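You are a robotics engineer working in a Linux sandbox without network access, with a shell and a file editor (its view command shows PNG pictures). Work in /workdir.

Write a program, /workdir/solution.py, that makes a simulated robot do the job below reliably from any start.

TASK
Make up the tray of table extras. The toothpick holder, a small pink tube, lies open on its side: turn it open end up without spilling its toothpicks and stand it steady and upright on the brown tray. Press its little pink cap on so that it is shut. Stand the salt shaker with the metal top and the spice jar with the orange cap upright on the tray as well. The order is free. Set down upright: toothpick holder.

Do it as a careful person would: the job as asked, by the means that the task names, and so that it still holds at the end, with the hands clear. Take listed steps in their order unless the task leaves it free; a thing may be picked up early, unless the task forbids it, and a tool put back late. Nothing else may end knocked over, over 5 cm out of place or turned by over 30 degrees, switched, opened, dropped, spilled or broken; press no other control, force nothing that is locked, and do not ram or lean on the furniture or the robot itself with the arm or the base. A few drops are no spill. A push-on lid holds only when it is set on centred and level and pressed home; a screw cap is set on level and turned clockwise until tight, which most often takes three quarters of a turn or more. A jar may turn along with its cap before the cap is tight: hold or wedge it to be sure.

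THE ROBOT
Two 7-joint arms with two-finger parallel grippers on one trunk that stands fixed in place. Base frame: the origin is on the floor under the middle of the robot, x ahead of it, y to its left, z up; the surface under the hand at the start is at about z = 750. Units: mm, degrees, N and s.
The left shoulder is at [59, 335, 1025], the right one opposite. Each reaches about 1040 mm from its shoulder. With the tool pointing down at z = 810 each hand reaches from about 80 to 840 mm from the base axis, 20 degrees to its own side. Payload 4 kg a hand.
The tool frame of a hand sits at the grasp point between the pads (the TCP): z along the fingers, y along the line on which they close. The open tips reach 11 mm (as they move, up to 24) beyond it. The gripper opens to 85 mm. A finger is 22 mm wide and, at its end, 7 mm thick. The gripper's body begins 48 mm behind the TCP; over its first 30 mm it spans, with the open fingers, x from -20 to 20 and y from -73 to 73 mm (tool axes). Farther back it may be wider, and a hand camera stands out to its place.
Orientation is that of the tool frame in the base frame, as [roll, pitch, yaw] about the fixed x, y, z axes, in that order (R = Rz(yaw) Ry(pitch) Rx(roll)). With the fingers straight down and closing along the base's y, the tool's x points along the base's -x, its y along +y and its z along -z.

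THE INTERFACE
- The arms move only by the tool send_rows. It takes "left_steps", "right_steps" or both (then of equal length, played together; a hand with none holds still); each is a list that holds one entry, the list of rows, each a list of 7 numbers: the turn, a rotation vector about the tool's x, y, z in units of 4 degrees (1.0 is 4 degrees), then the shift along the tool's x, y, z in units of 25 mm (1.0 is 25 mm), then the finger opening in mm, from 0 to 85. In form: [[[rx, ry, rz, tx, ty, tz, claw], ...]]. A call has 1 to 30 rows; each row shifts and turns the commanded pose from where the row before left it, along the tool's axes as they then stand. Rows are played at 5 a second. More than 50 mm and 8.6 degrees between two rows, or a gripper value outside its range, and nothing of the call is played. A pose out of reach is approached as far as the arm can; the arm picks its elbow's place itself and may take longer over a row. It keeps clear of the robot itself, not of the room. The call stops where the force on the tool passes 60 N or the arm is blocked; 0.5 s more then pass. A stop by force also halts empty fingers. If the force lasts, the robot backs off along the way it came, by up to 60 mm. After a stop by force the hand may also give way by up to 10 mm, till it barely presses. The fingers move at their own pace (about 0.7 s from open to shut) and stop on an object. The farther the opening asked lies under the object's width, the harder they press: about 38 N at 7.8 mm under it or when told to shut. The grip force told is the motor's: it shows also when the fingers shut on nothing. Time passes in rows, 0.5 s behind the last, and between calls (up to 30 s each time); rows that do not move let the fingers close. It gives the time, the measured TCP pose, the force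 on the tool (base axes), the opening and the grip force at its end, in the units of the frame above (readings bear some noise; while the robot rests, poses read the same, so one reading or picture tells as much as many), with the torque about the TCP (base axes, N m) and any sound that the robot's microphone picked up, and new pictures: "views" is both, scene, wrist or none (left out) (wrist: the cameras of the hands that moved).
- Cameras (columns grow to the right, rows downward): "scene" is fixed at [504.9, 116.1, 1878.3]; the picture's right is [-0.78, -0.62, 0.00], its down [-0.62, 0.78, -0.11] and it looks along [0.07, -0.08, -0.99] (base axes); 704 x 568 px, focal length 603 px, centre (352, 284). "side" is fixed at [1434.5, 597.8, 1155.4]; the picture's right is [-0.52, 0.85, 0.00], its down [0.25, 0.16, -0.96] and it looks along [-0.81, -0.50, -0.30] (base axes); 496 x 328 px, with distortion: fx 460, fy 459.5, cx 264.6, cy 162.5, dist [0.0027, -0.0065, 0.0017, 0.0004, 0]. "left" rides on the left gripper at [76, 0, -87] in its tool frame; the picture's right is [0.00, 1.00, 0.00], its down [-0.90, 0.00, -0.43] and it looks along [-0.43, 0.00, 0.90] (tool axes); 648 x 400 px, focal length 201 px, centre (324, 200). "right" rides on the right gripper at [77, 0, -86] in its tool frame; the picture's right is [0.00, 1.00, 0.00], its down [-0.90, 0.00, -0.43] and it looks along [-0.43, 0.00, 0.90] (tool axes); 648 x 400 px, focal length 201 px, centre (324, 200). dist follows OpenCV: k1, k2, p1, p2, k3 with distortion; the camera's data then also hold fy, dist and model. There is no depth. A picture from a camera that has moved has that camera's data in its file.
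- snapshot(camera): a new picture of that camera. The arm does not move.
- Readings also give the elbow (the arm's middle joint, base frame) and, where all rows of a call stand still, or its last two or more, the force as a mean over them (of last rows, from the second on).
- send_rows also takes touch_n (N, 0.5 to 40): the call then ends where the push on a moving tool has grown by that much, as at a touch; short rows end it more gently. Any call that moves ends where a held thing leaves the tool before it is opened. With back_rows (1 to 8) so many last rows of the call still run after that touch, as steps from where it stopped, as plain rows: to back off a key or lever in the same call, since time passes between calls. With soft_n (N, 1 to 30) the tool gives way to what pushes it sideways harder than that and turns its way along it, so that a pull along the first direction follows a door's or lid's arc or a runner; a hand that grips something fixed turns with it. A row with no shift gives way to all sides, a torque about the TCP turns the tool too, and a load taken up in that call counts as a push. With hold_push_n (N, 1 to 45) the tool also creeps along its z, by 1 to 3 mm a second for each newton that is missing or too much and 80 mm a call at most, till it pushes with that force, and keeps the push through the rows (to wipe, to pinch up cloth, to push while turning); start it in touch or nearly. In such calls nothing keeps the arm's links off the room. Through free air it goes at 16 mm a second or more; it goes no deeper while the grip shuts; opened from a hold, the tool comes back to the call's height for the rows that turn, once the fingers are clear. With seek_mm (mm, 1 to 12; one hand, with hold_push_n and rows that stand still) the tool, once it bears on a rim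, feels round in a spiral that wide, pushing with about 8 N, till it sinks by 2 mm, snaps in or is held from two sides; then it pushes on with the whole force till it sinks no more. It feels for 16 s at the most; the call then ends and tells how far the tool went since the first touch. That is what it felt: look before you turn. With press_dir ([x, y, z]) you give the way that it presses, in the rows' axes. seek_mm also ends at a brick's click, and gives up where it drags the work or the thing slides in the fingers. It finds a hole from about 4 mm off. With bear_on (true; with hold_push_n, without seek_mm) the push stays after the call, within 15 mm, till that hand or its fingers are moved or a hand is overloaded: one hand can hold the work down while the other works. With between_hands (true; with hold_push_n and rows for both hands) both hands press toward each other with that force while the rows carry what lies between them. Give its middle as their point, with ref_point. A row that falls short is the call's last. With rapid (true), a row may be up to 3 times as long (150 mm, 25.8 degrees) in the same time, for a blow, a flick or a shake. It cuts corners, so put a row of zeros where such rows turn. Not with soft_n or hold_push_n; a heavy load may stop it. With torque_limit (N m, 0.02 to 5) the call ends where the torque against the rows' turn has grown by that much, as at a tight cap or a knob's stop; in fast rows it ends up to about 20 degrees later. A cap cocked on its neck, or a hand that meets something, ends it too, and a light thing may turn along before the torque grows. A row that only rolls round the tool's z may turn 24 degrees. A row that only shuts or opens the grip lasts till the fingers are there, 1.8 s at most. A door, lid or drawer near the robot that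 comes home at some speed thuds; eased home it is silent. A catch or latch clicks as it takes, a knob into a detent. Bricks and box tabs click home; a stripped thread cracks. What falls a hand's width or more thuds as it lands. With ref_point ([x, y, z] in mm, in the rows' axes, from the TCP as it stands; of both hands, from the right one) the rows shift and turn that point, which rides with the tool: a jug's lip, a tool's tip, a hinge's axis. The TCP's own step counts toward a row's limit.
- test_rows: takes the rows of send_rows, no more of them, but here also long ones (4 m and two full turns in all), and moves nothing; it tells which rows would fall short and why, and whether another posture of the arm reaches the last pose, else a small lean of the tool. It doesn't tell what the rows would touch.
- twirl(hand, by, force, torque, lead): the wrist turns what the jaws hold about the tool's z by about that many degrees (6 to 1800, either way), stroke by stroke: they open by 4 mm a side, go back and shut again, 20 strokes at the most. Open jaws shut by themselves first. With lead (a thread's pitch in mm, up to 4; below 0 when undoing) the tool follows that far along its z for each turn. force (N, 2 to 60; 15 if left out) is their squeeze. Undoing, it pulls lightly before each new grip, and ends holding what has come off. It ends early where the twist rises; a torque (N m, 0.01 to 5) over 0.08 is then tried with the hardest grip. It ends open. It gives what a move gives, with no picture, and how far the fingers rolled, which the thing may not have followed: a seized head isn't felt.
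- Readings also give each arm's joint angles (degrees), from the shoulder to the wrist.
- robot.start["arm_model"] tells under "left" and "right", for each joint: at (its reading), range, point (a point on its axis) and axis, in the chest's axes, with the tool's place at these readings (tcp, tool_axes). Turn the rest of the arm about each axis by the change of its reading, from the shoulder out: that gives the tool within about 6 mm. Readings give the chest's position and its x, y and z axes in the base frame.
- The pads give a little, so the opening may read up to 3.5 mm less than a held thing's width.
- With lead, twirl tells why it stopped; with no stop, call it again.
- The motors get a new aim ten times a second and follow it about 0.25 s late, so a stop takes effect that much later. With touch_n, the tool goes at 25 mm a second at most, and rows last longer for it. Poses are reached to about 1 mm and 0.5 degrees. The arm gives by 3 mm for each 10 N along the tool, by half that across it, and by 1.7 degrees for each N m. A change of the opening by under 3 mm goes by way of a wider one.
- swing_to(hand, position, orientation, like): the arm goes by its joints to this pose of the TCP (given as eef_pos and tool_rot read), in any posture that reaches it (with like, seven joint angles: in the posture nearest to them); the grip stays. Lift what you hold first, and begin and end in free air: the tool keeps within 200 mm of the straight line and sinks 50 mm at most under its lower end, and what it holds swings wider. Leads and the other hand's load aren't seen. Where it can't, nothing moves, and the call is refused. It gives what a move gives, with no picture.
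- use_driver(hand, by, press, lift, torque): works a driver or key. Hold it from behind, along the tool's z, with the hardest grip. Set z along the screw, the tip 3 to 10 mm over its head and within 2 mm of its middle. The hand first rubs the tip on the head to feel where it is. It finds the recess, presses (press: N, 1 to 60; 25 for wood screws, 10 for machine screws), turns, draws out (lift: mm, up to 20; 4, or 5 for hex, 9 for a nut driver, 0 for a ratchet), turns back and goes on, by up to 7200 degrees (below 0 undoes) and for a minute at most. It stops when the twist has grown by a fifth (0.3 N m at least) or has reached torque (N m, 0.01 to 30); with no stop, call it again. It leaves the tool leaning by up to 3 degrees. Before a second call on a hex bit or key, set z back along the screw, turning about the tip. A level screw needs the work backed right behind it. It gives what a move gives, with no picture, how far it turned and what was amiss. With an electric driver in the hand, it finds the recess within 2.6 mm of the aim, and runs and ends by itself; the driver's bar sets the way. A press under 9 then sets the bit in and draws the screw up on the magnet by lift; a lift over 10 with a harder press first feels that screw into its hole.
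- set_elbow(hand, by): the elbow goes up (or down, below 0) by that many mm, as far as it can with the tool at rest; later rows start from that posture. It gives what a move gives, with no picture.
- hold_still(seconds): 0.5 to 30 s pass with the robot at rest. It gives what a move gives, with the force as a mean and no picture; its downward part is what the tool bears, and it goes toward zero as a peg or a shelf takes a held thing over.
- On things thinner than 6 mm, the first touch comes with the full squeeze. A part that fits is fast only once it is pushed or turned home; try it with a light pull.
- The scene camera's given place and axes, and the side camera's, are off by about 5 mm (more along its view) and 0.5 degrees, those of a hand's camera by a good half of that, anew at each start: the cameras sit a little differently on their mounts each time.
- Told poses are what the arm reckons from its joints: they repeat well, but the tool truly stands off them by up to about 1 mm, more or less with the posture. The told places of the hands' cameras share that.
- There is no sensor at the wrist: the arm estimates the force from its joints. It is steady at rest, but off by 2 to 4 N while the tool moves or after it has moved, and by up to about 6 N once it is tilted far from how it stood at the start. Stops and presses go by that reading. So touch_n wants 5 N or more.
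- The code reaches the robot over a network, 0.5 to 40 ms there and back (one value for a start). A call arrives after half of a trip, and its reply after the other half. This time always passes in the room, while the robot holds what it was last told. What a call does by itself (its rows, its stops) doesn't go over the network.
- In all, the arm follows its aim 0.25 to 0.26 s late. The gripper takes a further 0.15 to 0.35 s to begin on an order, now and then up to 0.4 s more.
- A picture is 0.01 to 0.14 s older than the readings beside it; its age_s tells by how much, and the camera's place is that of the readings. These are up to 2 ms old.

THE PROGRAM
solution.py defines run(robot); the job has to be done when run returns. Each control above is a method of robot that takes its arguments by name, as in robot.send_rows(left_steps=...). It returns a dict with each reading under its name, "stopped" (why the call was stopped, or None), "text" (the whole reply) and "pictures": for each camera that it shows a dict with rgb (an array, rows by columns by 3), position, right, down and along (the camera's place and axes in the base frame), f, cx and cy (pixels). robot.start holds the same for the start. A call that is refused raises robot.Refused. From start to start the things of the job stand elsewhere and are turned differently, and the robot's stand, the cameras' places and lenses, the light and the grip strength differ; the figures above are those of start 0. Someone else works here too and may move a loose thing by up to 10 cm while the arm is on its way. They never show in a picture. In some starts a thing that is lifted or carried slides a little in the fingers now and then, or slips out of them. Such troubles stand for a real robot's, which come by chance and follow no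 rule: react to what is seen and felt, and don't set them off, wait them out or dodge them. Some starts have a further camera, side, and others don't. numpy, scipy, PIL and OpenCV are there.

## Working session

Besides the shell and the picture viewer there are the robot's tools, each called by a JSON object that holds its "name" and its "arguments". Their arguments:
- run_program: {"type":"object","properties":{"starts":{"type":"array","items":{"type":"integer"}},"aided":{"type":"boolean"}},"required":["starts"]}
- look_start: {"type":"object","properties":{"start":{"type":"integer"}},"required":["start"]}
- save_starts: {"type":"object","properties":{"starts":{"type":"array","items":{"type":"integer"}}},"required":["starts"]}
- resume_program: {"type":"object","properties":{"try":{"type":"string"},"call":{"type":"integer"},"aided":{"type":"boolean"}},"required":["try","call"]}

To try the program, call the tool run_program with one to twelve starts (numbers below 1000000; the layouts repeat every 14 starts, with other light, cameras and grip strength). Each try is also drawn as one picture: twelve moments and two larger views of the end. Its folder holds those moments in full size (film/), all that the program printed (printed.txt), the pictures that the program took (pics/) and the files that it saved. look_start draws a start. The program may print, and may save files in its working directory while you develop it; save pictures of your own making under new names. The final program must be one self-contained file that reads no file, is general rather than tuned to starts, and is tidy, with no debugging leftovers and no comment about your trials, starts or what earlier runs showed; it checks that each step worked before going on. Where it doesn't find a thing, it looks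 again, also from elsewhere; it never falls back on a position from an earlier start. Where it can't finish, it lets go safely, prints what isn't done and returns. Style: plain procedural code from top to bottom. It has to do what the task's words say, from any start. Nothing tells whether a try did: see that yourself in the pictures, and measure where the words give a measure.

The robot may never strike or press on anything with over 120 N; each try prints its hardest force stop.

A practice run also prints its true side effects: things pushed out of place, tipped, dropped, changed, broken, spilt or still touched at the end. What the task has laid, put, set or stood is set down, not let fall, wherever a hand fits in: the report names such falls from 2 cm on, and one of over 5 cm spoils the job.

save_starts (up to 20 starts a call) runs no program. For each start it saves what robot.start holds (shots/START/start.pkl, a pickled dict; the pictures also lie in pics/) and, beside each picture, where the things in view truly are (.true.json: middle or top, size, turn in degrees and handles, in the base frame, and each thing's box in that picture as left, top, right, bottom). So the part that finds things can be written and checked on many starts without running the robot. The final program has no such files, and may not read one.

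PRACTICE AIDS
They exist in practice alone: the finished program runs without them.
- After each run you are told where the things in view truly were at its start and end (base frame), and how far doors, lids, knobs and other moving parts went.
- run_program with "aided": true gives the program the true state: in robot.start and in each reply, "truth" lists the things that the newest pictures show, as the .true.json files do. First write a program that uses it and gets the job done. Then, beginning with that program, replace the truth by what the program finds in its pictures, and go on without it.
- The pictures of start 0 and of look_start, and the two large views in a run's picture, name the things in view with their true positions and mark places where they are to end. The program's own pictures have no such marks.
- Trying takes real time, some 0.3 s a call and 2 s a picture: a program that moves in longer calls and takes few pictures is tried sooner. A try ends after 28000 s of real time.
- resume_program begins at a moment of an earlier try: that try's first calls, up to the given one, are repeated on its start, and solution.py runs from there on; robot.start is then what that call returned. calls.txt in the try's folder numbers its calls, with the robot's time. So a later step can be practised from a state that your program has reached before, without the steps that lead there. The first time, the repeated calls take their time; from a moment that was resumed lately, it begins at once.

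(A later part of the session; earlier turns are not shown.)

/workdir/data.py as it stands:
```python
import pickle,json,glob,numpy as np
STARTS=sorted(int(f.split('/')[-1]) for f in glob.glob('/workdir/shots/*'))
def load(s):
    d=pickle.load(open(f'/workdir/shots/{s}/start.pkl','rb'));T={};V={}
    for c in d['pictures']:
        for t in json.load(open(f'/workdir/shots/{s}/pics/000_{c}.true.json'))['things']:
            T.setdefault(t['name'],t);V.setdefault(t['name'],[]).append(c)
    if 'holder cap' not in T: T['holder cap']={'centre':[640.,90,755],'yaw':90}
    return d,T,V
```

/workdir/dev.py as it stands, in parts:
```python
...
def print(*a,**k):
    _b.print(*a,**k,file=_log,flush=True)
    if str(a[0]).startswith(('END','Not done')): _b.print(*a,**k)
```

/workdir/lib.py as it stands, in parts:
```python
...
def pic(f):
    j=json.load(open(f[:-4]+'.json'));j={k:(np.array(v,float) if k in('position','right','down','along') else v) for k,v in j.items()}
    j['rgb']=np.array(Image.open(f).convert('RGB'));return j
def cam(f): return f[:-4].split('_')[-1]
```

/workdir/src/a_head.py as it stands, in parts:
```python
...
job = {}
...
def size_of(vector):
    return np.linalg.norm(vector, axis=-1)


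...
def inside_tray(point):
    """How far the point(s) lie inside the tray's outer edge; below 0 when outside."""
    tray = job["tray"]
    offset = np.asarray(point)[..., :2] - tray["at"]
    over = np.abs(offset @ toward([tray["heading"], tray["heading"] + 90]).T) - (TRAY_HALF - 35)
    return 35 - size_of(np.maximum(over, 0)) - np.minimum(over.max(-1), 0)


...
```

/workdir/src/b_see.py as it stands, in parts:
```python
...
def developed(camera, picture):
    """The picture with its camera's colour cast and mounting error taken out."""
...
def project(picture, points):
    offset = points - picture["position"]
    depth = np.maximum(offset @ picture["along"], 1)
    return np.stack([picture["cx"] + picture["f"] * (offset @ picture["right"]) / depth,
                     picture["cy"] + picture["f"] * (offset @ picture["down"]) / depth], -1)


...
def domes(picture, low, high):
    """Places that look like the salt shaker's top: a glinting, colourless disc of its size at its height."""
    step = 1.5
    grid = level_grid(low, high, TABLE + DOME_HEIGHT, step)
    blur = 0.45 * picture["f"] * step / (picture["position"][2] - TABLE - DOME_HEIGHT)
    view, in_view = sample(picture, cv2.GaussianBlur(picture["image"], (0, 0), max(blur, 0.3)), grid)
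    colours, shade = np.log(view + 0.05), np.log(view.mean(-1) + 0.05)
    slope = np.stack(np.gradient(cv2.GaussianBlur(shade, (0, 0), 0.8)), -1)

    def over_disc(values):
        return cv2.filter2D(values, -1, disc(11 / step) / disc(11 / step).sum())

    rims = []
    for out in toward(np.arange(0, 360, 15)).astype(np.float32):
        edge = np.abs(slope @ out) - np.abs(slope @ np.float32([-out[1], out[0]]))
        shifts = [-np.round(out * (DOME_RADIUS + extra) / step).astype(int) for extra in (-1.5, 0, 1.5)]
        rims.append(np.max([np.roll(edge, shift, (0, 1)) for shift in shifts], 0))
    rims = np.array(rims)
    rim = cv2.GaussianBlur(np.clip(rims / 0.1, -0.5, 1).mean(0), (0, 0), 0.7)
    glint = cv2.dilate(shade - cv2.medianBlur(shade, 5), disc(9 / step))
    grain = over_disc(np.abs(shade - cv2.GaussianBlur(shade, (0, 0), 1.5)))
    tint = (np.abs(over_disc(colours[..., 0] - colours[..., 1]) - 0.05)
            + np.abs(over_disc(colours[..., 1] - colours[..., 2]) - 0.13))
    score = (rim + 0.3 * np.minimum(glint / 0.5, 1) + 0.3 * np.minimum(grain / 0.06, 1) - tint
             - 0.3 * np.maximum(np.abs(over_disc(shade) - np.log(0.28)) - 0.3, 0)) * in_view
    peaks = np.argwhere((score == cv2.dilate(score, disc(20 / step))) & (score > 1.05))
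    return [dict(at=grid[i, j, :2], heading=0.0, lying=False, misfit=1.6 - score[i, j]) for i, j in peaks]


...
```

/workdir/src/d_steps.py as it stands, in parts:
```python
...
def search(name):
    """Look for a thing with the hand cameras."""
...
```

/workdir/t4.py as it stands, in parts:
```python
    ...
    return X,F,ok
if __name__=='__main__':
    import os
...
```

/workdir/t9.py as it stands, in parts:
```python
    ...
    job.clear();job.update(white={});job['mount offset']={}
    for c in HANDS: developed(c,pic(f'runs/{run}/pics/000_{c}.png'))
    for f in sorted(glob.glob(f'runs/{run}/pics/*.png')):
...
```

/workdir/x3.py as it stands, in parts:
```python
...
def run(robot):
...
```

```bash
cd /workdir && cat src/d_steps.py
```

```text
# ---------------------------------------------------------------- finding the things

def look_from(point, direction, distance):
    """A picture of a point by a hand camera from about this direction and distance, or None."""
    count = 12000
    cameras = point + distance * (direction + random.uniform(-0.25, 0.25, (count, 3)))
    poses = np.column_stack([cameras, random.uniform(-180, 180, count), random.uniform(-10, 70, count)])
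    poses[:, :3] -= axes_of(poses) @ CAMERA_PLACE
    rays = ((point - cameras)[:, None] @ axes_of(poses))[:, 0]
    usable = (rays @ [-0.24, 0, 0.97] > 0.955 * size_of(rays)) & (poses[:, 2] > HOVER - 10)
    begun = begin_best(poses[:, None], np.where(usable, 8 * size_of((cameras - point) / distance - direction), np.inf))
    return look(begun[0]) if begun else None


def pictures_from_above():
    """Hand-camera pictures that together cover the table."""
    for x, y in ((550, 0), (800, 250), (800, -250), (350, -300), (350, 300)):
        picture = look_from(np.array([x, y, TABLE]), UP, 420)
        if picture:
            yield picture


def is_same(thing, other, within):
    turned = thing["lying"] and abs(wrap(thing["heading"] - other["heading"], 180)) > 20
    return thing["lying"] == other["lying"] and size_of(thing["at"] - other["at"]) < within and not turned


def likeliest(name, found):
    """The best match, with those held back that lie where a close look has shown no such thing."""
    def doubt(thing):
        return thing["misfit"] + 0.3 * sum(size_of(thing["at"] - at) < 40 for at in job["not at"][name])
    return min(found, key=doubt, default=None)


def is_done(name):
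    if name == CAP:
        return job["shut"]
    thing = job["things"].get(name)
    return thing is not None and not thing["lying"] and inside_tray(thing["at"]) > 40


def note_tray(picture):
    """Find the tray in the picture; true if it is not where it was known to be.  What is on it has gone along."""
    tray, known = find_tray(picture), job.get("tray")
    if tray and known:
        turn = wrap(tray["heading"] - known["heading"], 180)
        if size_of(tray["at"] - known["at"]) < 15 and abs(turn) < 5:
            return False
        for thing in job["things"].values():
            if inside_tray(thing["at"]) > 20:
                thing["at"] = tray["at"] + (thing["at"] - known["at"]) @ toward([turn, turn + 90])
    if tray:
        job["tray"] = tray
    return bool(tray)


def calibrate_hand_camera(hand):
    """Find how far a hand camera sits off its told place, from the outline of the open fingertips in its picture."""
    picture = developed(hand, job["now"]["pictures"][hand])
    inner = reading(hand, "width") / 2
    corners = np.array([[10, inner + 7, 1.5], [10, inner + 7, 8.5], [10, inner, 8.5], [-10, inner, 8.5],
                        [-10, inner, -21.5]])
    edge = np.vstack([np.linspace(start, end, 12)[1:-1] for start, end in zip(corners, corners[1:])])
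    outward = np.repeat([[0, 0.8, 0], [0, 0, 1], [0, -0.8, 0], [-0.8, -0.8, 0]], 10, 0)
    edge, outward = (np.vstack([half, half * [1, -1, 1]]) @ tool_axes(hand).T for half in (edge, outward))
    shade = np.log(cv2.GaussianBlur(picture["image"].mean(-1), (0, 0), 0.7) + 0.03)
    best = np.zeros(3)
    for step in (1.6, 0.5, 0.15):
        offsets = best + step * np.array(list(itertools.product(range(-5, 6), repeat=3)))
        points = reading(hand, "eef_pos") + edge - offsets[:, None]
        contrast = sample(picture, shade, points + outward)[0] - sample(picture, shade, points - outward)[0]
        best = offsets[np.argmax(np.tanh(contrast / 0.6).mean(1) - 0.0003 * size_of(offsets) ** 2)]
    job["mount offset"][hand] = camera_axes(picture) @ best


def calibrate_scene_camera():
    """Find how far the scene camera sits off its told place, from things that a hand camera sees as well."""
    scene, *close = (developed(camera, job["now"]["pictures"][camera]) for camera in ("scene", *HANDS))
    offsets = []
    for name in (HOLDER, CAP, SPICE):
        found = [thing for picture in close for thing in likenesses(name, picture)[:1]]
        offsets += [a["at"] - b["at"] for b in likenesses(name, scene)[:1] for a in found if is_same(a, b, 35)]
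    if offsets:
        job["mount offset"]["scene"] = camera_axes(scene)[:, :2] @ np.median(offsets, 0)


def survey():
    """With the arms out of the way, bring what is known of the tray, the things and the clutter up to date."""
    for hand in HANDS:
        park(hand)
    picture = job["scene"] = look("scene")
    note_tray(picture)
    if "tray" not in job and not any(note_tray(view) for view in pictures_from_above()):
        return False
    for name in NAMES[:3] if job["shut"] else NAMES:
        known = job["things"].get(name)
        found = likenesses(name, picture, known["at"] if is_done(name) else None)
        if found and not (known and any(is_same(known, thing, 25) for thing in found)):
            job["things"][name] = likeliest(name, found)
    job["clutter"] = clutter_map(picture)
    return True


def search(name):
    """Look for a thing with the hand cameras."""
    found = []
    for picture in pictures_from_above():
        found += likenesses(name, picture)
        if found and name != SALT:
            break
    if found:
        job["things"][name] = likeliest(name, found)
    return bool(found)


def sight(name, picture):
    """Find a thing again in a close picture and note where it is; if it is not there, forget it and give None."""
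    known = job["things"].pop(name)
    found = likenesses(name, picture, known["at"])
    if not found:
        job["not at"][name].append(known["at"])
        return None
    seen = job["things"][name] = found[0]
    if known.get("ends known") and is_same(seen, known, 25):
        seen["heading"] = known["heading"] + wrap(seen["heading"] - known["heading"], 180)
        seen["ends known"] = True
    return seen


def find_open_end():
    """Look into the lying holder's ends, and head it from the open end to the closed one."""
    holder = job["things"][HOLDER]
    shades = {}
    for heading in holder["heading"] + np.array([0, 180]):
        end = placed(HOLDER, dict(holder, heading=heading), UP * LENGTH[HOLDER])
        picture = look_from(end, np.array([*(-0.65 * toward(heading)), 0.76]), 240)
        if picture:
            seen = sight(HOLDER, picture)
            if not (seen and is_same(seen, holder, 25)):
                return False
            heading += wrap(seen["heading"] - heading, 180)
            shades[heading] = mouth_shade(picture, dict(seen, heading=heading))
    if not shades:
        return False
    darkest = min(shades, key=shades.get)
    job["things"][HOLDER].update({"heading": darkest + 180 * (len(shades) == 1 and shades[darkest] > 0.9),
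                                  "ends known": True})
    return True


# ---------------------------------------------------------------- picking up and setting down

def tray_spots(count, margin):
    tray = job["tray"]
    local = random.uniform(margin - TRAY_HALF, TRAY_HALF - margin, (count, 2))
    return tray["at"] + local @ toward([tray["heading"], tray["heading"] + 90])


def shoulder_distances(point):
    return np.array([size_of(point - SHOULDER[hand][:2]) for hand in HANDS])


def holder_spot():
    """The place on the tray that is kept for the holder: near its cap, and if it can be in reach of the same hand."""
    cap, spots = job["things"].get(CAP, job["tray"])["at"], tray_spots(2000, 95)
    stretch = 5 * np.maximum(shoulder_distances(spots) - 610, 0) + 300 * (shoulder_distances(cap)[:, None] > 680)
    return spots[np.argmin(size_of(spots - cap) + stretch.min(0))]


def middle_height(name, lying):
    return RADIUS[name] if lying else LENGTH[name] / 2


def grip_poses(name, lying, at, yaw, lean):
    """Poses in which the pads hold a thing that rests at these places; a low thing is held by the fingertips."""
    height, behind = GRIP_HEIGHT.get(name), np.zeros(len(yaw))
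    if lying or name == CAP:
        slant = np.radians(lean)
        height = 2.8 + FINGER_REACH * np.cos(slant) + FINGER_HALF_WIDTH * np.abs(np.sin(slant))
        behind = np.minimum((height - middle_height(name, lying)) * np.tan(slant), 11)
    at = at - behind[:, None] * toward(yaw)
    return np.column_stack([at, ground_at(at) + height, yaw, lean])


def paths_between(pick, lifted, over, put, detour=0.0):
    """Paths of eight poses: above the thing, at it, lifted, midway, over its place, at that, drawn back, above."""
    midway = (lifted + over) / 2
    midway[:, :2] += np.reshape(detour, (-1, 1)) * toward(bearing(over - lifted) + 90)
    back = changed(put, back=50)
    return np.stack([at_height(pick, HOVER), pick, lifted, midway, over, put, back, at_height(back, HOVER)], 1)


def random_grips(name, count):
    """Yaws and leans at which the thing may be gripped, and a cost for each."""
    thing = job["things"][name]
    if name == CAP and not thing["lying"]:
        askew, lean = random.choice([0, 1], (2, count)) * random.uniform([[-45], [0]], [[45], [35]], (2, count))
        return thing["heading"] + random.choice([0, 90, 180, 270], count) + askew, lean, np.abs(askew) / 3 + lean / 10
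    if thing["lying"]:
        yaw, lean = thing["heading"] + random.choice([0, 180], count), random.uniform(-20, 50, count)
    else:
        yaw, lean = random.uniform(-180, 180, count), random.uniform(0, 68, count)
    return yaw, lean, np.abs(lean - 25) / 25


def carrying_paths(name, spots, yaw, lean, turns):
    """Paths at random heights and with random detours that take a thing to these spots; and a cost for each."""
    thing, count = job["things"][name], len(spots)
    pick = grip_poses(name, thing["lying"], thing["at"], yaw, lean)
    put = grip_poses(name, thing["lying"], spots, yaw + turns, lean)
    tilt = -5 * np.cos(np.radians(yaw - thing["heading"])) * thing["lying"]
    height = TRAY_RIM + random.choice([12, 12, 12, 45, 105], count)
    detour = random.choice([0, 1], count) * random.uniform(-150, 150, count)
    paths = paths_between(pick, changed(pick, up=height - ground_at(pick), lean=tilt),
                          changed(put, up=height - ground_at(put), lean=tilt), put, detour)
    length = size_of(np.diff(paths[:, 2:5, :2], axis=1)).sum(1)
    return paths, np.abs(turns) / 90 + length / 150 + (height - TRAY_RIM) / 6


def turning_paths(name, spots, headings):
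    """Paths that grip a thing at these spots on the tray at a slant and give it a quarter turn about its middle."""
    lying = job["things"][name]["lying"]
    before, after = middle_height(name, lying), middle_height(name, not lying)
    pick = grip_poses(name, lying, spots, headings, np.full(len(spots), 50.0))
    behind = max(11, 28 - after)
    pick[:, :2] = spots - behind * toward(headings)
    put = changed(pick, lean=-90)
    put[:, :2] = spots + (pick[:, 2:3] - TRAY_FLOOR - before) * toward(headings)
    put[:, 2] = TRAY_FLOOR + after + behind
    return paths_between(pick, changed(pick, up=16), changed(put, up=14), put)


def holds(hand):
    return job["opening"][hand] == 0 and reading(hand, "width") > 5


def pick_up(name, hand, path):
    """Come down on the thing from the path's first pose, correcting by sight, and grip it; true if it is held."""
    planned = job["things"][name]
    for pose in (path[0], (path[0] + path[1]) / 2):
        if pose[2] < HOVER and not move(hand, at_height(pick, pose[2]), touch_n=12):
            return False
        seen = sight(name, look(hand))
        if not (seen and is_same(seen, planned, 25)):
            return False
        period = 180 if planned["lying"] else 90 if name == CAP else 1
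        shift = np.array([*(seen["at"] - planned["at"]), 0, wrap(seen["heading"] - planned["heading"], period), 0])
        pick = path[1] + shift
    if not move(hand, pick, step=5, touch_n=12):
        return False
    set_fingers(hand, 0.0)
    if abs(reading(hand, "width") + 1.5 - 2 * RADIUS[name]) > 6:
        set_fingers(hand, OPENING[name])
        return False
    path[:3] += shift
    return True


def carry_along(hand, poses):
    """Take the held thing through the poses in short stages; true if it arrives.

    A change in the fingers' opening tells that it has slid down onto the table.  It is then lifted clear again.
    """
    width, extra = reading(hand, "width"), 0
    for pose in np.concatenate(list(stretches(np.array(poses)[None])), 1)[0]:
        if not (move(hand, changed(pose, up=extra), step=18) and holds(hand)):
            return False
        if not extra and abs(reading(hand, "width") - width) > 1.5:
            extra = 35
            move(hand, changed(pose, up=extra))
    return holds(hand)


def lower(hand, pose):
    """Let the held thing down till it rests, which it should at this pose; true if it does."""
    if pose_of(hand)[2] > pose[2] + 40:
        move(hand, changed(pose, up=30), touch_n=8)
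    for _ in range(4):
        height = pose_of(hand)[2]
        if move(hand, changed(pose, up=-8), step=1.5, touch_n=6):
            return False
        if pose_of(hand)[2] < pose[2] + 3 or pose_of(hand)[2] > height - 2:
            break
    return True


def let_go(name, hand):
    set_fingers(hand, OPENING[name])
    back = changed(pose_of(hand), back=50)
    move(hand, back, at_height(back, max(HOVER, back[2])))


def relocate(name, paths, costs, spots, headings, lying):
    """Take a thing along the best of these paths, to rest at its spot and heading; false if none can be begun."""
    begun = begin_best(paths, costs, name)
    if begun is None:
        return False
    hand, index = begun
    path = paths[index]
    if not pick_up(name, hand, path):
        return True
    arrived = carry_along(hand, [*path[1:4], at_height(path[5], path[4, 2]) if lying else path[4]])
    if holds(hand):
        lower(hand, path[5] if arrived else at_height(pose_of(hand), path[5, 2]))
        job["things"][name].update(at=spots[index], heading=headings[index], lying=lying)
        let_go(name, hand)
        sight(name, look(hand))
    else:
        del job["things"][name]
    return True


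# ---------------------------------------------------------------- the steps of the job

def carry(name, spots, turns, costs):
    """Carry a thing, as it stands or lies, to one of these spots."""
    thing = job["things"][name]
    yaw, lean, awkward = random_grips(name, len(spots))
    paths, effort = carrying_paths(name, spots, yaw, lean, turns)
    return relocate(name, paths, costs + awkward + effort, spots, thing["heading"] + turns, thing["lying"])


def spot_costs(name, spots):
    """The holder belongs at the spot kept for it, its cap near by and in reach, and a shaker well clear of them."""
    holder = job["things"][HOLDER]["at"] if is_done(HOLDER) else holder_spot()
    away = size_of(spots - holder)
    if name == CAP:
        reach = shoulder_distances(spots)[shoulder_distances(holder).argmin()]
        return np.abs(away - 120) / 30 + np.maximum(reach - 620, 0) / 5
    return away / 20 if name == HOLDER else np.maximum(270 - away, 0) / 15


def carry_to_tray(name):
    spots = tray_spots(30000, 62)
    return carry(name, spots, random.uniform(-90, 90, len(spots)), spot_costs(name, spots))


def bring_cap_nearer():
    """Move the cap onto the tray or, where no hand reaches that far, part of the way."""
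    spots = tray_spots(30000, 62)
    spots += (job["things"][CAP]["at"] - spots) * np.maximum(random.uniform(-0.8, 0.8, (len(spots), 1)), 0)
    costs = np.where(np.abs(inside_tray(spots) - 8) > 50, spot_costs(CAP, spots), np.inf)
    return carry(CAP, spots, random.uniform(-90, 90, len(spots)), costs)


def lay_on_tray(name):
    """Lay a thing on the tray where and how a hand can then turn it."""
    spots, headings = tray_spots(4000, 70), random.uniform(-180, 180, 4000)
    ratings = rated(turning_paths(name, spots, headings), spot_costs(name, spots), name)
    if not ratings:
        return False
    draws = random.integers(len(ratings), size=10000)
    costs, chosen = (np.array([rating[part] for rating in ratings])[draws] for part in (0, 1))
    thing = job["things"][name]
    return carry(name, spots[chosen], wrap(headings[chosen] - thing["heading"], 360 if thing["lying"] else 90), costs)


def turn_up(name):
    """On the tray, turn a lying thing top up, or tip an upside-down cap onto its edge."""
    thing = job["things"][name]
    headings = thing["heading"] + np.arange(0, 1 if thing["lying"] else 360, 90)
    spots = np.tile(thing["at"], (len(headings), 1))
    thing["ends known"] = True
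    return inside_tray(thing["at"]) > 55 and relocate(name, turning_paths(name, spots, headings), 0 * headings,
                                                      spots, headings, not thing["lying"])


def outline_of(name, thing, picture):
    """The pink outline in the picture that lies nearest to where the thing should show."""
    expected = project(picture, placed(name, thing, coloured_part(name))).mean(0)
    return min(outlines(picture, "pink"), key=lambda outline: size_of(outline.mean(0) - expected),
               default=expected[None])


def cap_in_hand(hand, picture, grip_height):
    """How far ahead of the TCP the held cap's middle shows, and how dark a line runs across the front of its face.

    That line is the wall of the cap's plug, which shows only if the cap is upside down.
    """
    pose = pose_of(hand)
    cap = dict(at=pose[:2], heading=pose[3], lying=False, rise=pose[2] - grip_height - ground_at(pose))
    height, half = RINGS[CAP][2]
    strip = level_grid((-30, -4), (18, 4), height, 0.2)
    ahead, colours = strip[:, 0, 0], sample(picture, picture["image"], placed(CAP, cap, strip))[0].mean(1)
    pink = colours[:, 0] - colours[:, 1]
    middle = ahead[np.argmax(pink > (pink[ahead < -27].mean() + pink[abs(ahead + 7) < 2].mean()) / 2)] + half
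    lines = cv2.morphologyEx(np.log(colours[:, :1] + 0.02), cv2.MORPH_BLACKHAT, np.ones((35, 1)))
    return middle, lines[(ahead > 8) & (ahead < 15)].max()


def aim_cap(hand, beside, grip_height, gripped):
    """Look at the holder from two sides; the pose that centres the cap over it, or None if either has shifted."""
    views, held = [], []
    for side in (-1, 1):
        pose = beside.copy()
        pose[:2] += 32 * side * toward(beside[3] + 90)
        if not (move(hand, pose, step=12) and holds(hand)):
            return None
        picture = look(hand)
        views.append((picture, outline_of(HOLDER, job["things"][HOLDER], picture)))
        held.append(cap_in_hand(hand, picture, grip_height)[0])
    holder = fit_outline(HOLDER, job["things"][HOLDER], views, free_height=True)
    if holder["misfit"] > 1.5 or not is_same(holder, job["things"][HOLDER], 20) or abs(np.mean(held) - gripped) > 2:
        return None
    job["things"][HOLDER].update(at=holder["at"], heading=holder["heading"])
    yaw = beside[3] + wrap(holder["heading"] - beside[3], 90)
    return np.array([*(holder["at"] - gripped * toward(yaw)), beside[2], yaw, 0.0])


def press_cap(hand, path):
    """Carry the gripped cap to the holder, set it on and press till it snaps home; true if it did."""
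    grip_height = pose_of(hand)[2] - ground_at(pose_of(hand))
    gripped, line = cap_in_hand(hand, look(hand), grip_height)
    if line > job["plug line"] or job["misses"] == 6:
        job.update({"upside down": True, "plug line": max(job["plug line"], 0.7 * line), "misses": 0})
        set_fingers(hand, OPENING[CAP])
        return False
    home = TRAY_FLOOR + CAP_SEAT + grip_height
    beside, clear = path[4], at_height(path[4], home + 16)
    if not carry_along(hand, path[1:5]):
        return False
    for _ in range(3):
        aim = aim_cap(hand, beside, grip_height, gripped)
        if aim is None:
            return False
        aim[:2] += 1.8 * (job["misses"] > 0) * toward(137 * job["misses"])
        if move(hand, clear, at_height(aim, clear[2]), step=12) and move(hand, at_height(aim, home + 10)):
            move(hand, at_height(aim, home - 12), step=1.0, touch_n=16)
            if "snap" in job["now"]["text"]:
                return True
        job["misses"] += 1
        move(hand, at_height(pose_of(hand), clear[2]), clear, beside, step=12)
    return False


def put_cap_on():
    """Fetch the cap and press it on; a cap that no hand can bring over at once goes onto the tray first."""
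    cap, holder, count = job["things"][CAP], job["things"][HOLDER], 1500
    yaw = cap["heading"] + random.choice([0, 90, 180, 270], count)
    turns = wrap(holder["heading"] - cap["heading"], 90) + random.choice([-180, -90, 0, 90, 180], count)
    beside = holder["at"] - 58 * toward(yaw + turns)
    paths, costs = carrying_paths(CAP, beside, yaw, np.zeros(count), turns)
    rests = paths[:, 5].copy()
    paths[:, 5] = paths[:, 6] = changed(rests, up=CAP_SEAT + 25)
    paths[:, 6:, :2] = holder["at"]
    usable = (inside_tray(beside) > 42) & (paths[:, 4, 2] < TRAY_RIM + 60)
    begun = begin_best(paths, np.where(usable, costs, np.inf), CAP)
    if begun is None:
        return bring_cap_nearer()
    hand, path = begun[0], paths[begun[1]]
    if pick_up(CAP, hand, path):
        job["shut"] = press_cap(hand, path)
        if holds(hand) and not job["shut"] and move(hand, path[4]):
            lower(hand, rests[begun[1]])
        let_go(CAP, hand)
        del job["things"][CAP]
    return True


def advance(name):
    """Take a thing one step nearer to how it has to end; false if no way to do so is found."""
    if name not in job["things"] and not search(name):
        return False
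    if not (job["things"][name]["lying"] or name == CAP and job["upside down"]):
        return put_cap_on() if name == CAP else is_done(name) or carry_to_tray(name)
    if name == HOLDER and not job["things"][name].get("ends known") and not find_open_end():
        return False
    if turn_up(name):
        job["upside down"] = False
        return True
    return lay_on_tray(name)


def inspect():
    """Look closely at each thing on the tray, and note what is not as it should be."""
    for name in filter(is_done, NAMES[:3]):
        picture = look_from(np.array([*job["things"][name]["at"], TRAY_FLOOR + LENGTH[name]]), UP, 220)
        seen = picture and sight(name, picture)
        if seen and name == HOLDER and not seen["lying"]:
            job["shut"] = mouth_shade(picture, seen) > 0.7


def get_ready(robot):
    job.update({"robot": robot, "now": robot.start, "white": {}, "mount offset": {}, "things": {},
                "not at": {name: [] for name in NAMES}, "opening": dict.fromkeys(HANDS, 85.0), "shut": False,
                "misses": 0, "upside down": False, "plug line": 0.17})
    for hand in HANDS:
        calibrate_hand_camera(hand)
    calibrate_scene_camera()


def run(robot):
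    get_ready(robot)
    for hand in HANDS:
        rise(hand)
    goes = dict.fromkeys(NAMES, 0)
    inspected = False
    while survey():
        things = job["things"]
        order = sorted((SALT, SPICE), key=lambda name: things[name]["at"][0] if name in things else np.inf)
        order += [HOLDER, CAP] if is_done(HOLDER) else [HOLDER]
        waiting = [name for name in order if not is_done(name) and goes[name] < 12]
        if waiting:
            goes[waiting[0]] += 1 if advance(waiting[0]) else 2
        elif inspected:
            break
        else:
            inspect()
        inspected = not waiting
    for name in NAMES:
        if "tray" not in job or not is_done(name):
            print(f"Not done: the {name} is not {'pressed on' if name == CAP else 'upright on the tray'}.")
```

```bash
cd /workdir && cat dev.py && cat lg.sh && cat x3.py && ls runs | tail -15
```

```text
# ======== dev logging (not part of the final program)
import time as _time
np.set_printoptions(precision=1, suppress=True, linewidth=200)
_SH={SALT:'salt',SPICE:'spice',HOLDER:'holder',CAP:'cap','canteen tray':'tray'}
def _f(t):
    return None if t is None else '%s%s h%.0f m%.2f r%.1f'%(np.round(t['at'],1),' LYING' if t.get('lying') else '',t['heading'],t.get('misfit',t.get('score',0)),t.get('rise',0))
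class _Robot:
    def __init__(s,r):
        s.r=r;s.start=r.start;s.Refused=r.Refused;s.n=0;s.T={}
        import pickle,os;s.resumed=None
        if s.start['t']>0.5:
            s.resumed=r.start;key=r.snapshot(camera='scene')['pictures']['scene']['position']
            s.start=pickle.load(open('/workdir/starts/%.0f_%.0f_%.0f.pkl'%tuple(key),'rb'))
        else:
            f='/workdir/starts/%.0f_%.0f_%.0f.pkl'%tuple(r.start['pictures']['scene']['position'])
            try: os.path.exists(f) or pickle.dump(dict(r.start),open(f,'wb'))
            except Exception as e: print('no save',e)
        s.truth(r.start)
    def truth(s,r):
        for t in r.get('truth') or []:
            if t['name'] in _SH and 'centre' in t:
                v=(*t['centre'],t.get('tilt'));o=s.T.get(t['name']);s.T[t['name']]=v
                hs=[h for h in HANDS if t['name']!='canteen tray' and r.get(h+'_width',0)>5 and r.get(h+'_gripper_force',0)>5 and size_of(np.array(r[h+'_eef_pos'])-v[:3])<(70 if t['name'] in (SALT,SPICE) else 32)]
                if hs:
                    rel=(np.array(v[:3])-r[hs[0]+'_eef_pos'])@Rotation.from_euler('xyz',r[hs[0]+'_tool_rot'],degrees=True).as_matrix()
                    o=s.T.get('rel');
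                    if o is None or o[0]!=t['name'] or size_of(o[1]-rel)>2.5: print('      INHAND #%d'%s.n,_SH[t['name']],rel,'tilt',v[3],'w',r[hs[0]+'_width'],'at',np.round(v[:3]));s.T['rel']=(t['name'],rel)
                elif o is None or max(abs(a-b) for a,b in zip(o[:3],v[:3]))>1.5: s.T.pop('rel',0);print('      TRUE #%d t%.0f'%(s.n,r['t']),_SH[t['name']],*['%.0f'%x for x in v if x is not None],'y',t.get('yaw'))
    def __getattr__(s,name):
        def call(**k):
            s.n+=1
            try: r=getattr(s.r,name)(**k)
            except s.Refused as e: print('   #%d %s REFUSED %s'%(s.n,name,str(e)[:200]));raise
            extra=[l[:140] for l in r['text'].split('\n') if not l.startswith(('left_','right_','chest','t:')) and 'joints allow' not in l and l!=r.get('stopped') and l.strip()] if name!='snapshot' else []
            h=k.get('hand') or ('left' if 'left_steps' in k else 'right')
            if r.get('stopped') or extra: print('   #%d t%.0f %s %s'%(s.n,r['t'],name,h[0]),np.round(r[h+'_eef_pos'],1),'F',r[h+'_contact_force'],'w',r[h+'_width'],str(r.get('stopped')).split(';')[0][:110].replace('the force on the tool changed by as much as was asked','touch'),extra or '')
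            s.truth(r);return r
        return call
def _wrap(name,before=None,after=None):
    fn=globals()[name]
    def w(*a,**k):
        t0=_time.process_time()
        if before:print(before(*a,**k))
        r=fn(*a,**k)
        if after:
            m=after(r,_time.process_time()-t0,*a,**k)
            if m:print(m)
        return r
    globals()[name]=w
_n=lambda:'#%d t%.0f'%(job['robot'].n,job['now']['t'])
_wrap('advance',lambda n:'%s ADVANCE %s %s'%(_n(),_SH[n],_f(job['things'].get(n))),lambda r,dt,n:None if r else '  advance FAILED')
_wrap('inspect',lambda:_n()+' INSPECT')
_wrap('search',lambda n:_n()+' SEARCH '+n)
_wrap('note_tray',None,lambda r,dt,p:r and '  tray '+_f(job['tray']))
_wrap('rated',None,lambda r,dt,p,*a:'  rated %d ok %.1fs '%(len(r),dt)+('cost %.1f %s q%s pick %s put %s lift %.0f'%(r[0][0],r[0][2][0],np.round(r[0][3]).astype(int).tolist(),np.round(p[r[0][1],min(1,p.shape[1]-1)]).astype(int).tolist(),np.round(p[r[0][1],min(5,p.shape[1]-1)]).astype(int).tolist(),p[r[0][1],min(2,p.shape[1]-1),2]-p[r[0][1],min(1,p.shape[1]-1),2]) if r else ''))
_wrap('sight',None,lambda r,dt,n,p:'  %s sight %s %s'%(_n(),_SH[n],_f(r)))
_wrap('mouth_shade',None,lambda r,dt,p,h:'  mouth_shade h%.0f %.2f'%(h['heading'],r))
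_wrap('pick_up',None,lambda r,dt,n,h,p:'  %s pick_up %s %s w %.1f'%(_n(),r,pose_of(h),reading(h,'width')))
_wrap('move',None,lambda r,dt,h,*p,**k:None if r or job['now']['stopped'] else '  %s MOVE SHORT %s want %s q %s'%(_n(),pose_of(h),p[-1],reading(h,'joint angles')))
_wrap('swing',None,lambda r,dt,h,g:None if r else '  %s SWING FAILED'%_n())
_wrap('aim_cap',None,lambda r,dt,h,*a:'  %s aim %s holder %s'%(_n(),r,_f(job['things'].get(HOLDER))))
def _resume(r,dt,robot):
    if robot.resumed:
        job['now']=robot.resumed
        for h in HANDS: job['opening'][h]=0. if robot.resumed[h+'_gripper_force']>5 else min(85.,robot.resumed[h+'_width'])
    return '  mount '+str(job['mount offset'])
_wrap('get_ready',None,_resume)
_wrap('cap_in_hand',None,lambda r,dt,*a:'  cap in hand %.1f line %.2f'%r)
_run=run
def run(robot):
    try: _run(_Robot(robot))
    except Exception as e:
        import traceback;print(traceback.format_exc());print('END CRASH',repr(e)[:150])
    print('END',_n(),'cpu %.0f'%_time.process_time(),job['shut'],'misses',job['misses'])

import sys as _sys, builtins as _b
_log=open('log.txt','w')
def print(*a,**k):
    _b.print(*a,**k,file=_log,flush=True)
    if str(a[0]).startswith(('END','Not done')): _b.print(*a,**k)
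#!/bin/bash
# short log of a run folder
grep -v "rated [1-9]\|sight .*m0\.\|pick_up True\|^  mount\|TRUE #0\|: touch $" $1/log.txt | sed 's/^ *//; s/  */ /g; s/ r-*0.0//' | cut -c1-${2:-130}


def TT(tag):
    r=job['robot'].snapshot(camera='left');print(tag,pose_of('left'),reading('left','width'),reading('left','contact_force'),[(t['name'][:9],t['centre'],t.get('tilt'),t.get('yaw')) for t in r['truth'] if t['name'] in (CAP,HOLDER)])
def run(robot):
    get_ready(_Robot(robot));hand='left';job['opening'][hand]=0.
    TT('before');aim=pose_of(hand)
    for n in (16,22,30):
        move(hand, at_height(aim, 827), step=1.0, touch_n=n);TT(n)
        if 'snap' in job['now']['text']:return
        move(hand,aim)
    move(hand, at_height(aim, 827), step=1.0, touch_n=8);p=pose_of(hand)
    set_fingers(hand,40.);TT('open');move(hand,changed(p,up=16));set_fingers(hand,0.)
    move(hand, changed(p,up=-5), step=1.0, touch_n=16);TT('top')
017_start18
017_start21
019_start1
020_start10
020_start11
020_start12
020_start13
020_start19
020_start2
020_start5
020_start6
020_start7
020_start8
020_start9
021_start6
```

```bash
cd /workdir && ./lg.sh runs/020_start19 120 | head -60; ls runs/020_start19/pics | wc -l; cat lib.py | head -40; cat t7.py | head -60
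```

```text
tray [570. 120.] h90 m0.92
#9 t25 ADVANCE salt [ 662.5 -132.5] h0 m0.05
INHAND #17 salt [-5.3 0.3 9. ] tilt 0 w 38.8 at [ 663. -132. 794.]
#34 t69 sight salt None
#38 t76 ADVANCE salt [629.5 499. ] h0 m0.36
#42 t88 sight salt None
#42 t88 pick_up False [629.5 499.5 894.1 -44.7 23.3] w 65.5
#46 t96 ADVANCE salt [ 233.5 -138.5] h0 m0.53
#51 t114 sight salt None
#51 t114 pick_up False [ 233. -137.9 894.1 145.6 44. ] w 65.2
#56 t125 ADVANCE spice [890.2 189.1] h5 m0.44
INHAND #65 spice [-7.6 -0.1 12. ] tilt 0 w 42.8 at [890. 191. 800.]
#83 t176 ADVANCE holder [ 426.8 -211.7] LYING h44 m0.62
mouth_shade h44 0.57
mouth_shade h225 1.19
INHAND #105 holder [-0.1 0.1 16.3] tilt 90 w 28.9 at [ 429. -211. 765.]
TRUE #107 t235 holder 444 -185 792 68 y -125.0
#108 t236 send_rows l [ 464.2 -152.2 813.6] F [-1.3, -0.9, 0.8] w 0.0 stopped in row 2 (left hand): the held thing left 
TRUE #108 t236 holder 423 -143 765 91 y -44.0
TRUE #109 t239 holder 425 -144 764 90 y -43.0
#113 t246 ADVANCE holder [ 422.9 -144.8] LYING h47 m0.67
mouth_shade h47 0.63
mouth_shade h227 1.14
INHAND #135 holder [ 0.8 -0.8 15.8] tilt 90 w 28.9 at [ 426. -145. 765.]
INHAND #138 holder [-0.9 -0.2 19.8] tilt 78 w 28.9 at [ 455. -107. 795.]
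TRUE #147 t318 holder 549 17 768 90 y 36.0
#154 t331 ADVANCE holder [550.3 17. ] LYING h126 m0.40
INHAND #162 holder [-2.2 -0.2 16.6] tilt 90 w 28.9 at [548. 16. 768.]
#179 t372 ADVANCE cap [ 608.8 -191. ] h1 m0.25
INHAND #188 cap [-0.9 -0.2 19.8] tilt 3 w 29.3 at [ 610. -191. 756.]
cap in hand -0.5 line 0.09
cap in hand -0.9 line 0.05
cap in hand -0.5 line 0.09
#200 t404 aim [550.3 18.4 810.4 126.9 0. ] holder [550.6 18. ] h217 m0.28
cap in hand 0.5 line 0.15
cap in hand -0.1 line 0.19
#208 t418 aim [550.2 19.7 810.4 126.5 0. ] holder [550.5 19.3] h217 m0.28
#211 t427 send_rows r [550.2 21. 839.7] F [1.9, -0.4, 1.8] w 28.9 stopped in row 23 (right hand): touch ['heard: snap']
TRUE #211 t427 holder 551 21 785 0 y 37.0
INHAND #211 cap [-0.4 0.5 20.7] tilt 0 w 28.9 at [551. 21. 819.]
#217 t437 INSPECT
#221 t446 sight salt None
mouth_shade h215 1.03
#237 t481 ADVANCE salt [629.5 499. ] h0 m0.37
#240 t490 sight salt None
#240 t490 pick_up False [629.1 499.3 895.6 -36.5 7.3] w 65.2
#243 t497 INSPECT
#247 t506 sight salt None
mouth_shade h216 1.03
#260 t530 ADVANCE salt [629.5 499. ] h0 m0.37
#264 t542 sight salt None
#264 t542 pick_up False [629.2 498.9 895.4 -43.4 20. ] w 65.2
#268 t550 ADVANCE salt [ 233.5 -138.5] h0 m0.54
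#273 t567 sight salt None
#273 t567 pick_up False [ 232.7 -137.9 894.3 177.8 29.5] w 65.5
#278 t579 INSPECT
#282 t588 sight salt None
mouth_shade h217 1.02
#294 t610 ADVANCE salt [629.5 499. ] h0 m0.36
#297 t620 sight salt None
180
import json,glob,numpy as np
from PIL import Image
def pic(f):
    j=json.load(open(f[:-4]+'.json'));j={k:(np.array(v,float) if k in('position','right','down','along') else v) for k,v in j.items()}
    j['rgb']=np.array(Image.open(f).convert('RGB'));return j
def cam(f): return f[:-4].split('_')[-1]
from data import *;import time,sys
exec(open('src/a_head.py').read()+open('src/b_see.py').read())
np.set_printoptions(precision=1,suppress=True,linewidth=170)
def one(s):
    d,T,V=load(s);job.clear();job.update(white={},shut=False,things={});job['mount offset']={}
    P={c:developed(c,d['pictures'][c]) for c in('scene','left','right')};o={};t0=time.time()
    tr=find_tray(P['scene']);line=f'{s} '
    if tr: job['tray']=tr;o['tray']=[*(tr['at']-T['canteen tray']['centre'][:2]),float(wrap(tr['heading']-T['canteen tray']['yaw'],180)),tr['score']]
    offs=[];bad=[]
    for n in(HOLDER,CAP,SPICE,SALT):
        c=np.array(T[n]['centre'][:2]);F={k:likenesses(n,P[k]) for k in P}
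        if F['scene']: job['things'][n]=F['scene'][0]
        for k,f in F.items():
            g=[t for t in f if size_of(t['at']-c)<35]
            if g:
                o[n,k=='scene']=[size_of(g[0]['at']-c),g[0]['misfit']]
                if g[0]['lying']!=(n==HOLDER): bad.append((n,k,'lying?'))
                if n==HOLDER:o['hh',k=='scene']=[abs(wrap(g[0]['heading']-45,180))]
                if n==CAP:o['ch',k=='scene']=[abs(wrap(g[0]['heading'],90))]
            elif k=='scene': bad.append((n,'missed'))
            w=[t for t in f if size_of(t['at']-c)>=35]
            if w:o[n,'false',k=='scene']=[w[0]['misfit']]
            if w and (not g or w[0]['misfit']<g[0]['misfit']+.05): bad.append((n,k,'false first',w[0]['at'],w[0]['lying'],round(w[0]['misfit'],2),g and round(g[0]['misfit'],2)))
            if k!='scene':
                offs+=[a['at']-b['at'] for a in f for b in F['scene'] if size_of(a['at']-b['at'])<35]
    off=np.median(offs,0) if offs else np.zeros(2)
    if tr:o['trayerr']=[size_of(np.array(o['tray'][:2])),size_of(o['tray'][:2]+off),len(offs)]
    else: bad.append('no tray')
    o['time']=[time.time()-t0]
    if s<14:
        m=clutter_map(P['scene']);im=d['pictures']['scene']['rgb'].astype(np.float32);im[...,1]=im[...,1]*(1-m*.6)+255*m*.6;cv2.imwrite(f'v/cl{s:02}.png',im[...,::-1])
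    return s,o,bad
from multiprocessing import Pool
cv2.setNumThreads(1)
A={}
for s,o,bad in Pool(2).map(one,STARTS):
    if bad:print(s,*[str(b).replace('np.float64','').replace('np.float32','').replace('array','') for b in bad])
    for k,v in o.items():A.setdefault(k,[]).append(v)
np.set_printoptions(precision=2)
for k,v in A.items():print(k,len(v),*np.percentile(v,[0,50,90,100],0).T)
```

```bash
cd /workdir && grep -n "salt" runs/020_start19/log.txt | head -12; ls runs/020_start19/pics/*.png | head -12 | xargs -n1 basename; ls runs/020_start19/; tail -4 runs/020_start19/log.txt; sed -n 1,20p mont.py
```

```text
3:      TRUE #0 t0 salt 663 -133 794 0 y -175.0
8:#9 t25 ADVANCE salt [ 662.5 -132.5] h0 m0.05 r0.0
10:  #13 t40 sight salt [ 663.  -130.5] h0 m0.19 r0.0
11:  #15 t43 sight salt [ 663.5 -131.5] h0 m0.16 r0.0
12:      INHAND #17 salt [-5.3  0.3  9. ] tilt 0 w 38.8 at [ 663. -132.  794.]
15:  #34 t69 sight salt None
16:#38 t76 ADVANCE salt [629.5 499. ] h0 m0.36 r0.0
18:  #42 t88 sight salt None
20:#46 t96 ADVANCE salt [ 233.5 -138.5] h0 m0.53 r0.0
22:  #51 t114 sight salt None
94:  #221 t446 sight salt None
100:#237 t481 ADVANCE salt [629.5 499. ] h0 m0.37 r0.0
000_left.png
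000_right.png
000_scene.png
000_side.png
013_scene.png
019_left.png
021_left.png
044_left.png
049_scene.png
055_left.png
060_scene.png
067_right.png
calls.txt
film
film.png
log.txt
pics
printed.txt
solution.py
  #426 t906 sight holder [551.8  22.2] h218 m0.26 r0.0
  mouth_shade h218 1.02
Not done: the salt shaker is not upright on the tray.
END #430 t914 cpu 144 True misses 1
import sys
from PIL import Image, ImageDraw
# mont.py out ncols scale [crop=l,t,r,b] files...
out,n,sc=sys.argv[1],int(sys.argv[2]),float(sys.argv[3]);fs=sys.argv[4:];crop=None
if fs[0].startswith('crop='): crop=eval(fs[0][5:]);fs=fs[1:]
ims=[]
for f in fs:
    i=Image.open(f).convert('RGB')
    if crop:i=i.crop(crop)
    i=i.resize((int(i.width*sc),int(i.height*sc)),Image.BICUBIC);ImageDraw.Draw(i).text((2,2),f[-32:],fill=(255,255,0));ims.append(i)
W=max(i.width for i in ims);H=max(i.height for i in ims)
o=Image.new('RGB',(W*n,H*((len(ims)+n-1)//n)))
for j,i in enumerate(ims): o.paste(i,((j%n)*W,(j//n)*H))
o.save(out)
```

```bash
cd /workdir && rm -f v/m.png; P=runs/020_start19/pics; python mont.py v/m.png 2 1 $P/021_left.png $P/044_left.png $P/049_scene.png runs/020_start19/film/$(ls runs/020_start19/film | tail -1)
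```

```text
(no output)
```

View /workdir/v/m.png

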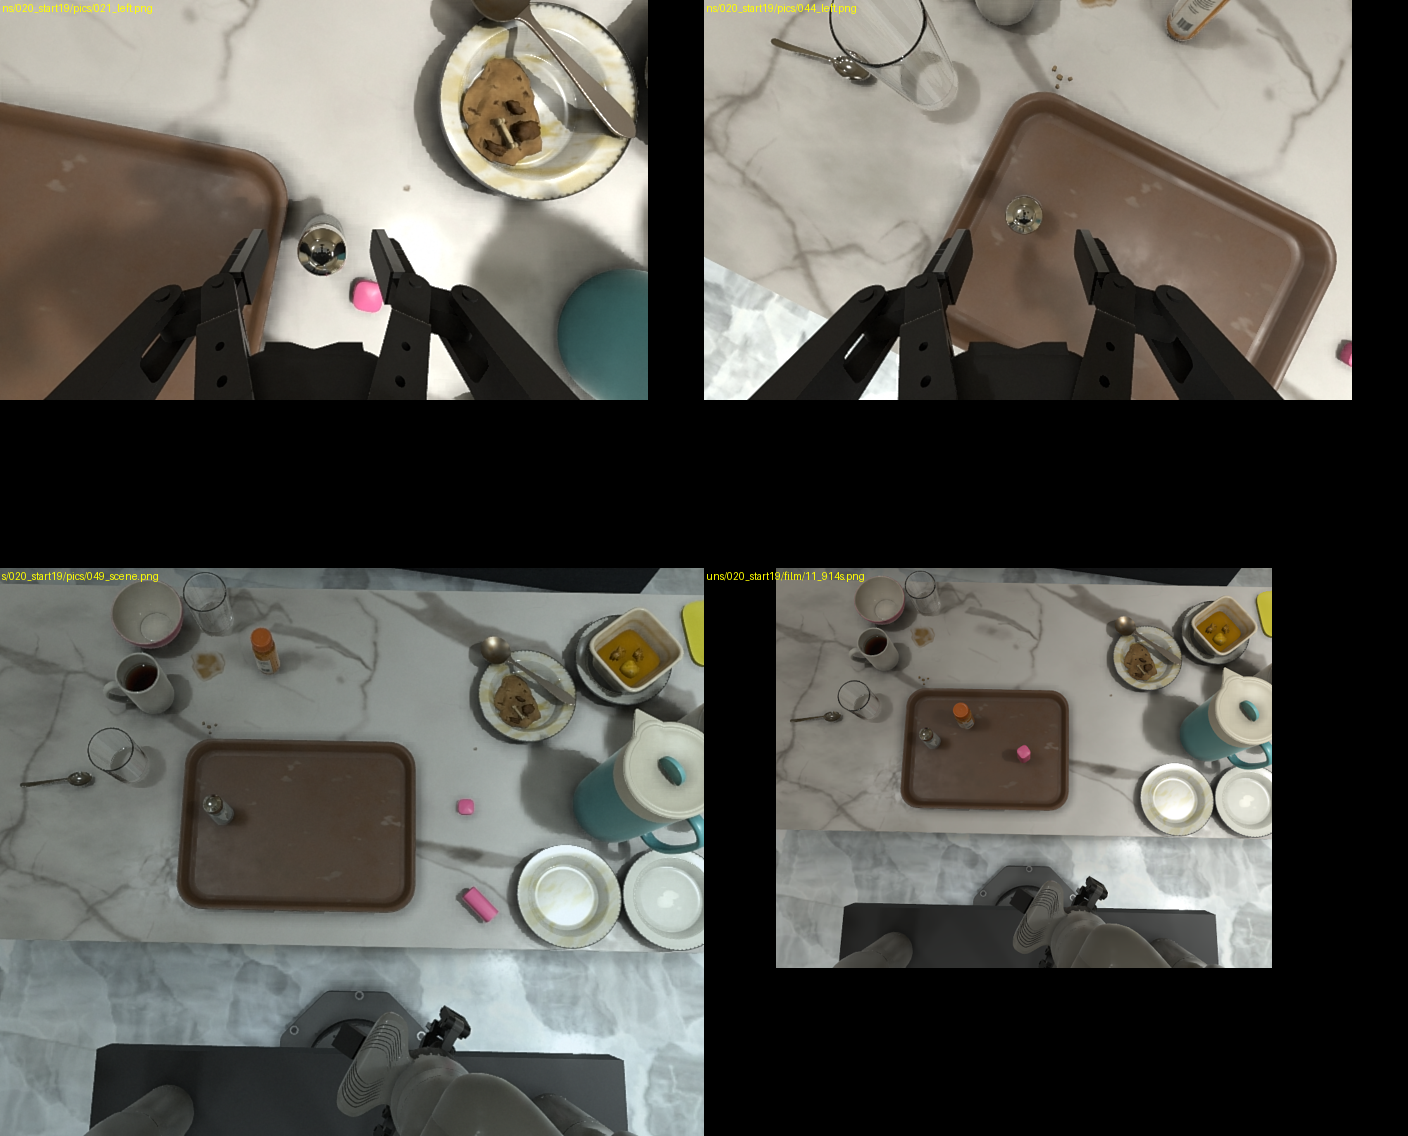

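```bash
cd /workdir && cat > t19.py <<'EOF'
# dome scores on the tray in pictures of earlier runs
from lib import *;import re,sys,os
src=open('src/a_head.py').read()+open('src/b_see.py').read().replace('score > 1.05','score > 0.5')
exec(src)
np.set_printoptions(precision=2,suppress=True,linewidth=170)
cv2.setNumThreads(1)
def setup(run):
    L=open(run+'/log.txt').read();job.clear();job.update(white={},shut=False,things={})
    m=re.search(r"mount (\{.*\})",L).group(1);job['mount offset']=eval(m.replace('array','np.array'))
    for c in('scene','left','right'): P=developed(c,pic(f'{run}/pics/000_{c}.png'))
    t=re.findall(r"tray \[\s*([-\d.]+)\s+([-\d.]+)\s*\] h(\d+)",L)[-1];job['tray']=dict(at=np.array(t[:2],float),heading=float(t[2]))
    return L
def one(run):
    L=setup(run)
    s=[np.array(x,float) for x in re.findall(r"sight salt \[\s*([-\d.]+)\s+([-\d.]+)\s*\]",L)]
    s=[x for x in s if inside_tray(x)>30]
    if not s:
        s=[np.array(eval(re.search(r"put (\[.*?\])",L).group(1))[:2],float)]
    at=s[-1];out={'scene':[],'hand':[]};fs=sorted(glob.glob(run+'/pics/*.png'))
    for f in fs[7:]:
        c=cam(f)
        if c=='side':continue
        P=developed(c,pic(f));t=job['tray']['at']
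        if c!='scene':
            px=project(P,np.array([*at,828]))
            if not(100<px[0]<550 and 20<px[1]<225 and size_of(P['position'][:2]-at)<170):continue
        if len(out['scene' if c=='scene' else 'hand'])>4:continue
        D=[d for d in domes(P,at-160,at+160) if inside_tray(d['at'])>25]
        g=[1.6-d['misfit'] for d in D if size_of(d['at']-at)<16];b=[1.6-d['misfit'] for d in D if size_of(d['at']-at)>=30]
        out['scene' if c=='scene' else 'hand'].append('%.2f/%.2f'%(max(g,default=0),max(b,default=0)))
    return run[5:],out
if __name__=='__main__':
    from multiprocessing import Pool
    for r,o in Pool(2).map(one,sorted(glob.glob('runs/020_*'))): print(r,'S',*o['scene'],'| H',*o['hand'])
EOF
time python t19.py
```

```text
020_start10 S 0.00/0.00 0.00/0.00 0.00/0.74 0.00/0.75 0.00/0.74 | H 0.00/0.77 1.18/0.73 1.12/0.61
020_start11 S 1.33/0.00 1.35/0.60 1.34/0.59 1.34/0.58 1.36/0.58 | H 1.22/0.90 1.28/0.88 1.13/0.72 1.36/0.00
020_start12 S 1.28/0.00 1.29/0.00 1.29/0.00 1.28/0.58 1.25/0.59 | H 1.37/0.00 1.08/0.87
020_start13 S 0.00/0.00 1.27/0.00 1.26/0.00 1.26/0.00 1.25/0.00 | H 1.20/0.78 1.01/0.69 1.29/0.64 0.98/0.75 0.96/0.72
020_start19 S 1.33/0.00 1.33/0.00 1.32/0.00 1.30/0.75 1.30/0.75 | H 1.03/0.85 1.41/0.82 0.98/0.58 1.29/0.76 0.99/0.79
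020_start2 S 1.41/0.00 1.40/0.91 1.40/0.91 1.40/0.90 1.40/0.90 | H 1.18/0.88 1.34/0.92 1.17/0.77 1.25/0.00
020_start5 S 1.33/0.00 1.33/0.70 1.32/0.71 1.32/0.72 1.33/0.73 | H 1.31/0.88 1.08/0.85
020_start6 S 1.20/0.00 1.22/0.58 1.21/0.61 1.19/0.58 1.23/0.58 | H 1.08/0.83 1.43/0.77 1.15/0.73 1.43/0.71 1.08/0.68
020_start7 S 1.35/0.00 1.36/0.00 1.35/0.00 1.36/0.00 1.35/0.00 | H 1.04/0.81 1.28/0.79 1.30/0.69 1.29/0.89 1.30/0.75
020_start8 S 1.33/0.00 1.34/0.00 1.33/0.00 1.33/0.00 1.33/0.00 | H 1.31/0.81 1.24/0.77 1.12/0.69 1.43/0.00
020_start9 S 1.31/0.00 1.32/0.00 1.31/0.00 1.31/0.80 1.32/0.80 | H 1.02/0.78 1.05/0.74
real	0m7.495s
user	0m10.861s
sys	0m0.835s
```

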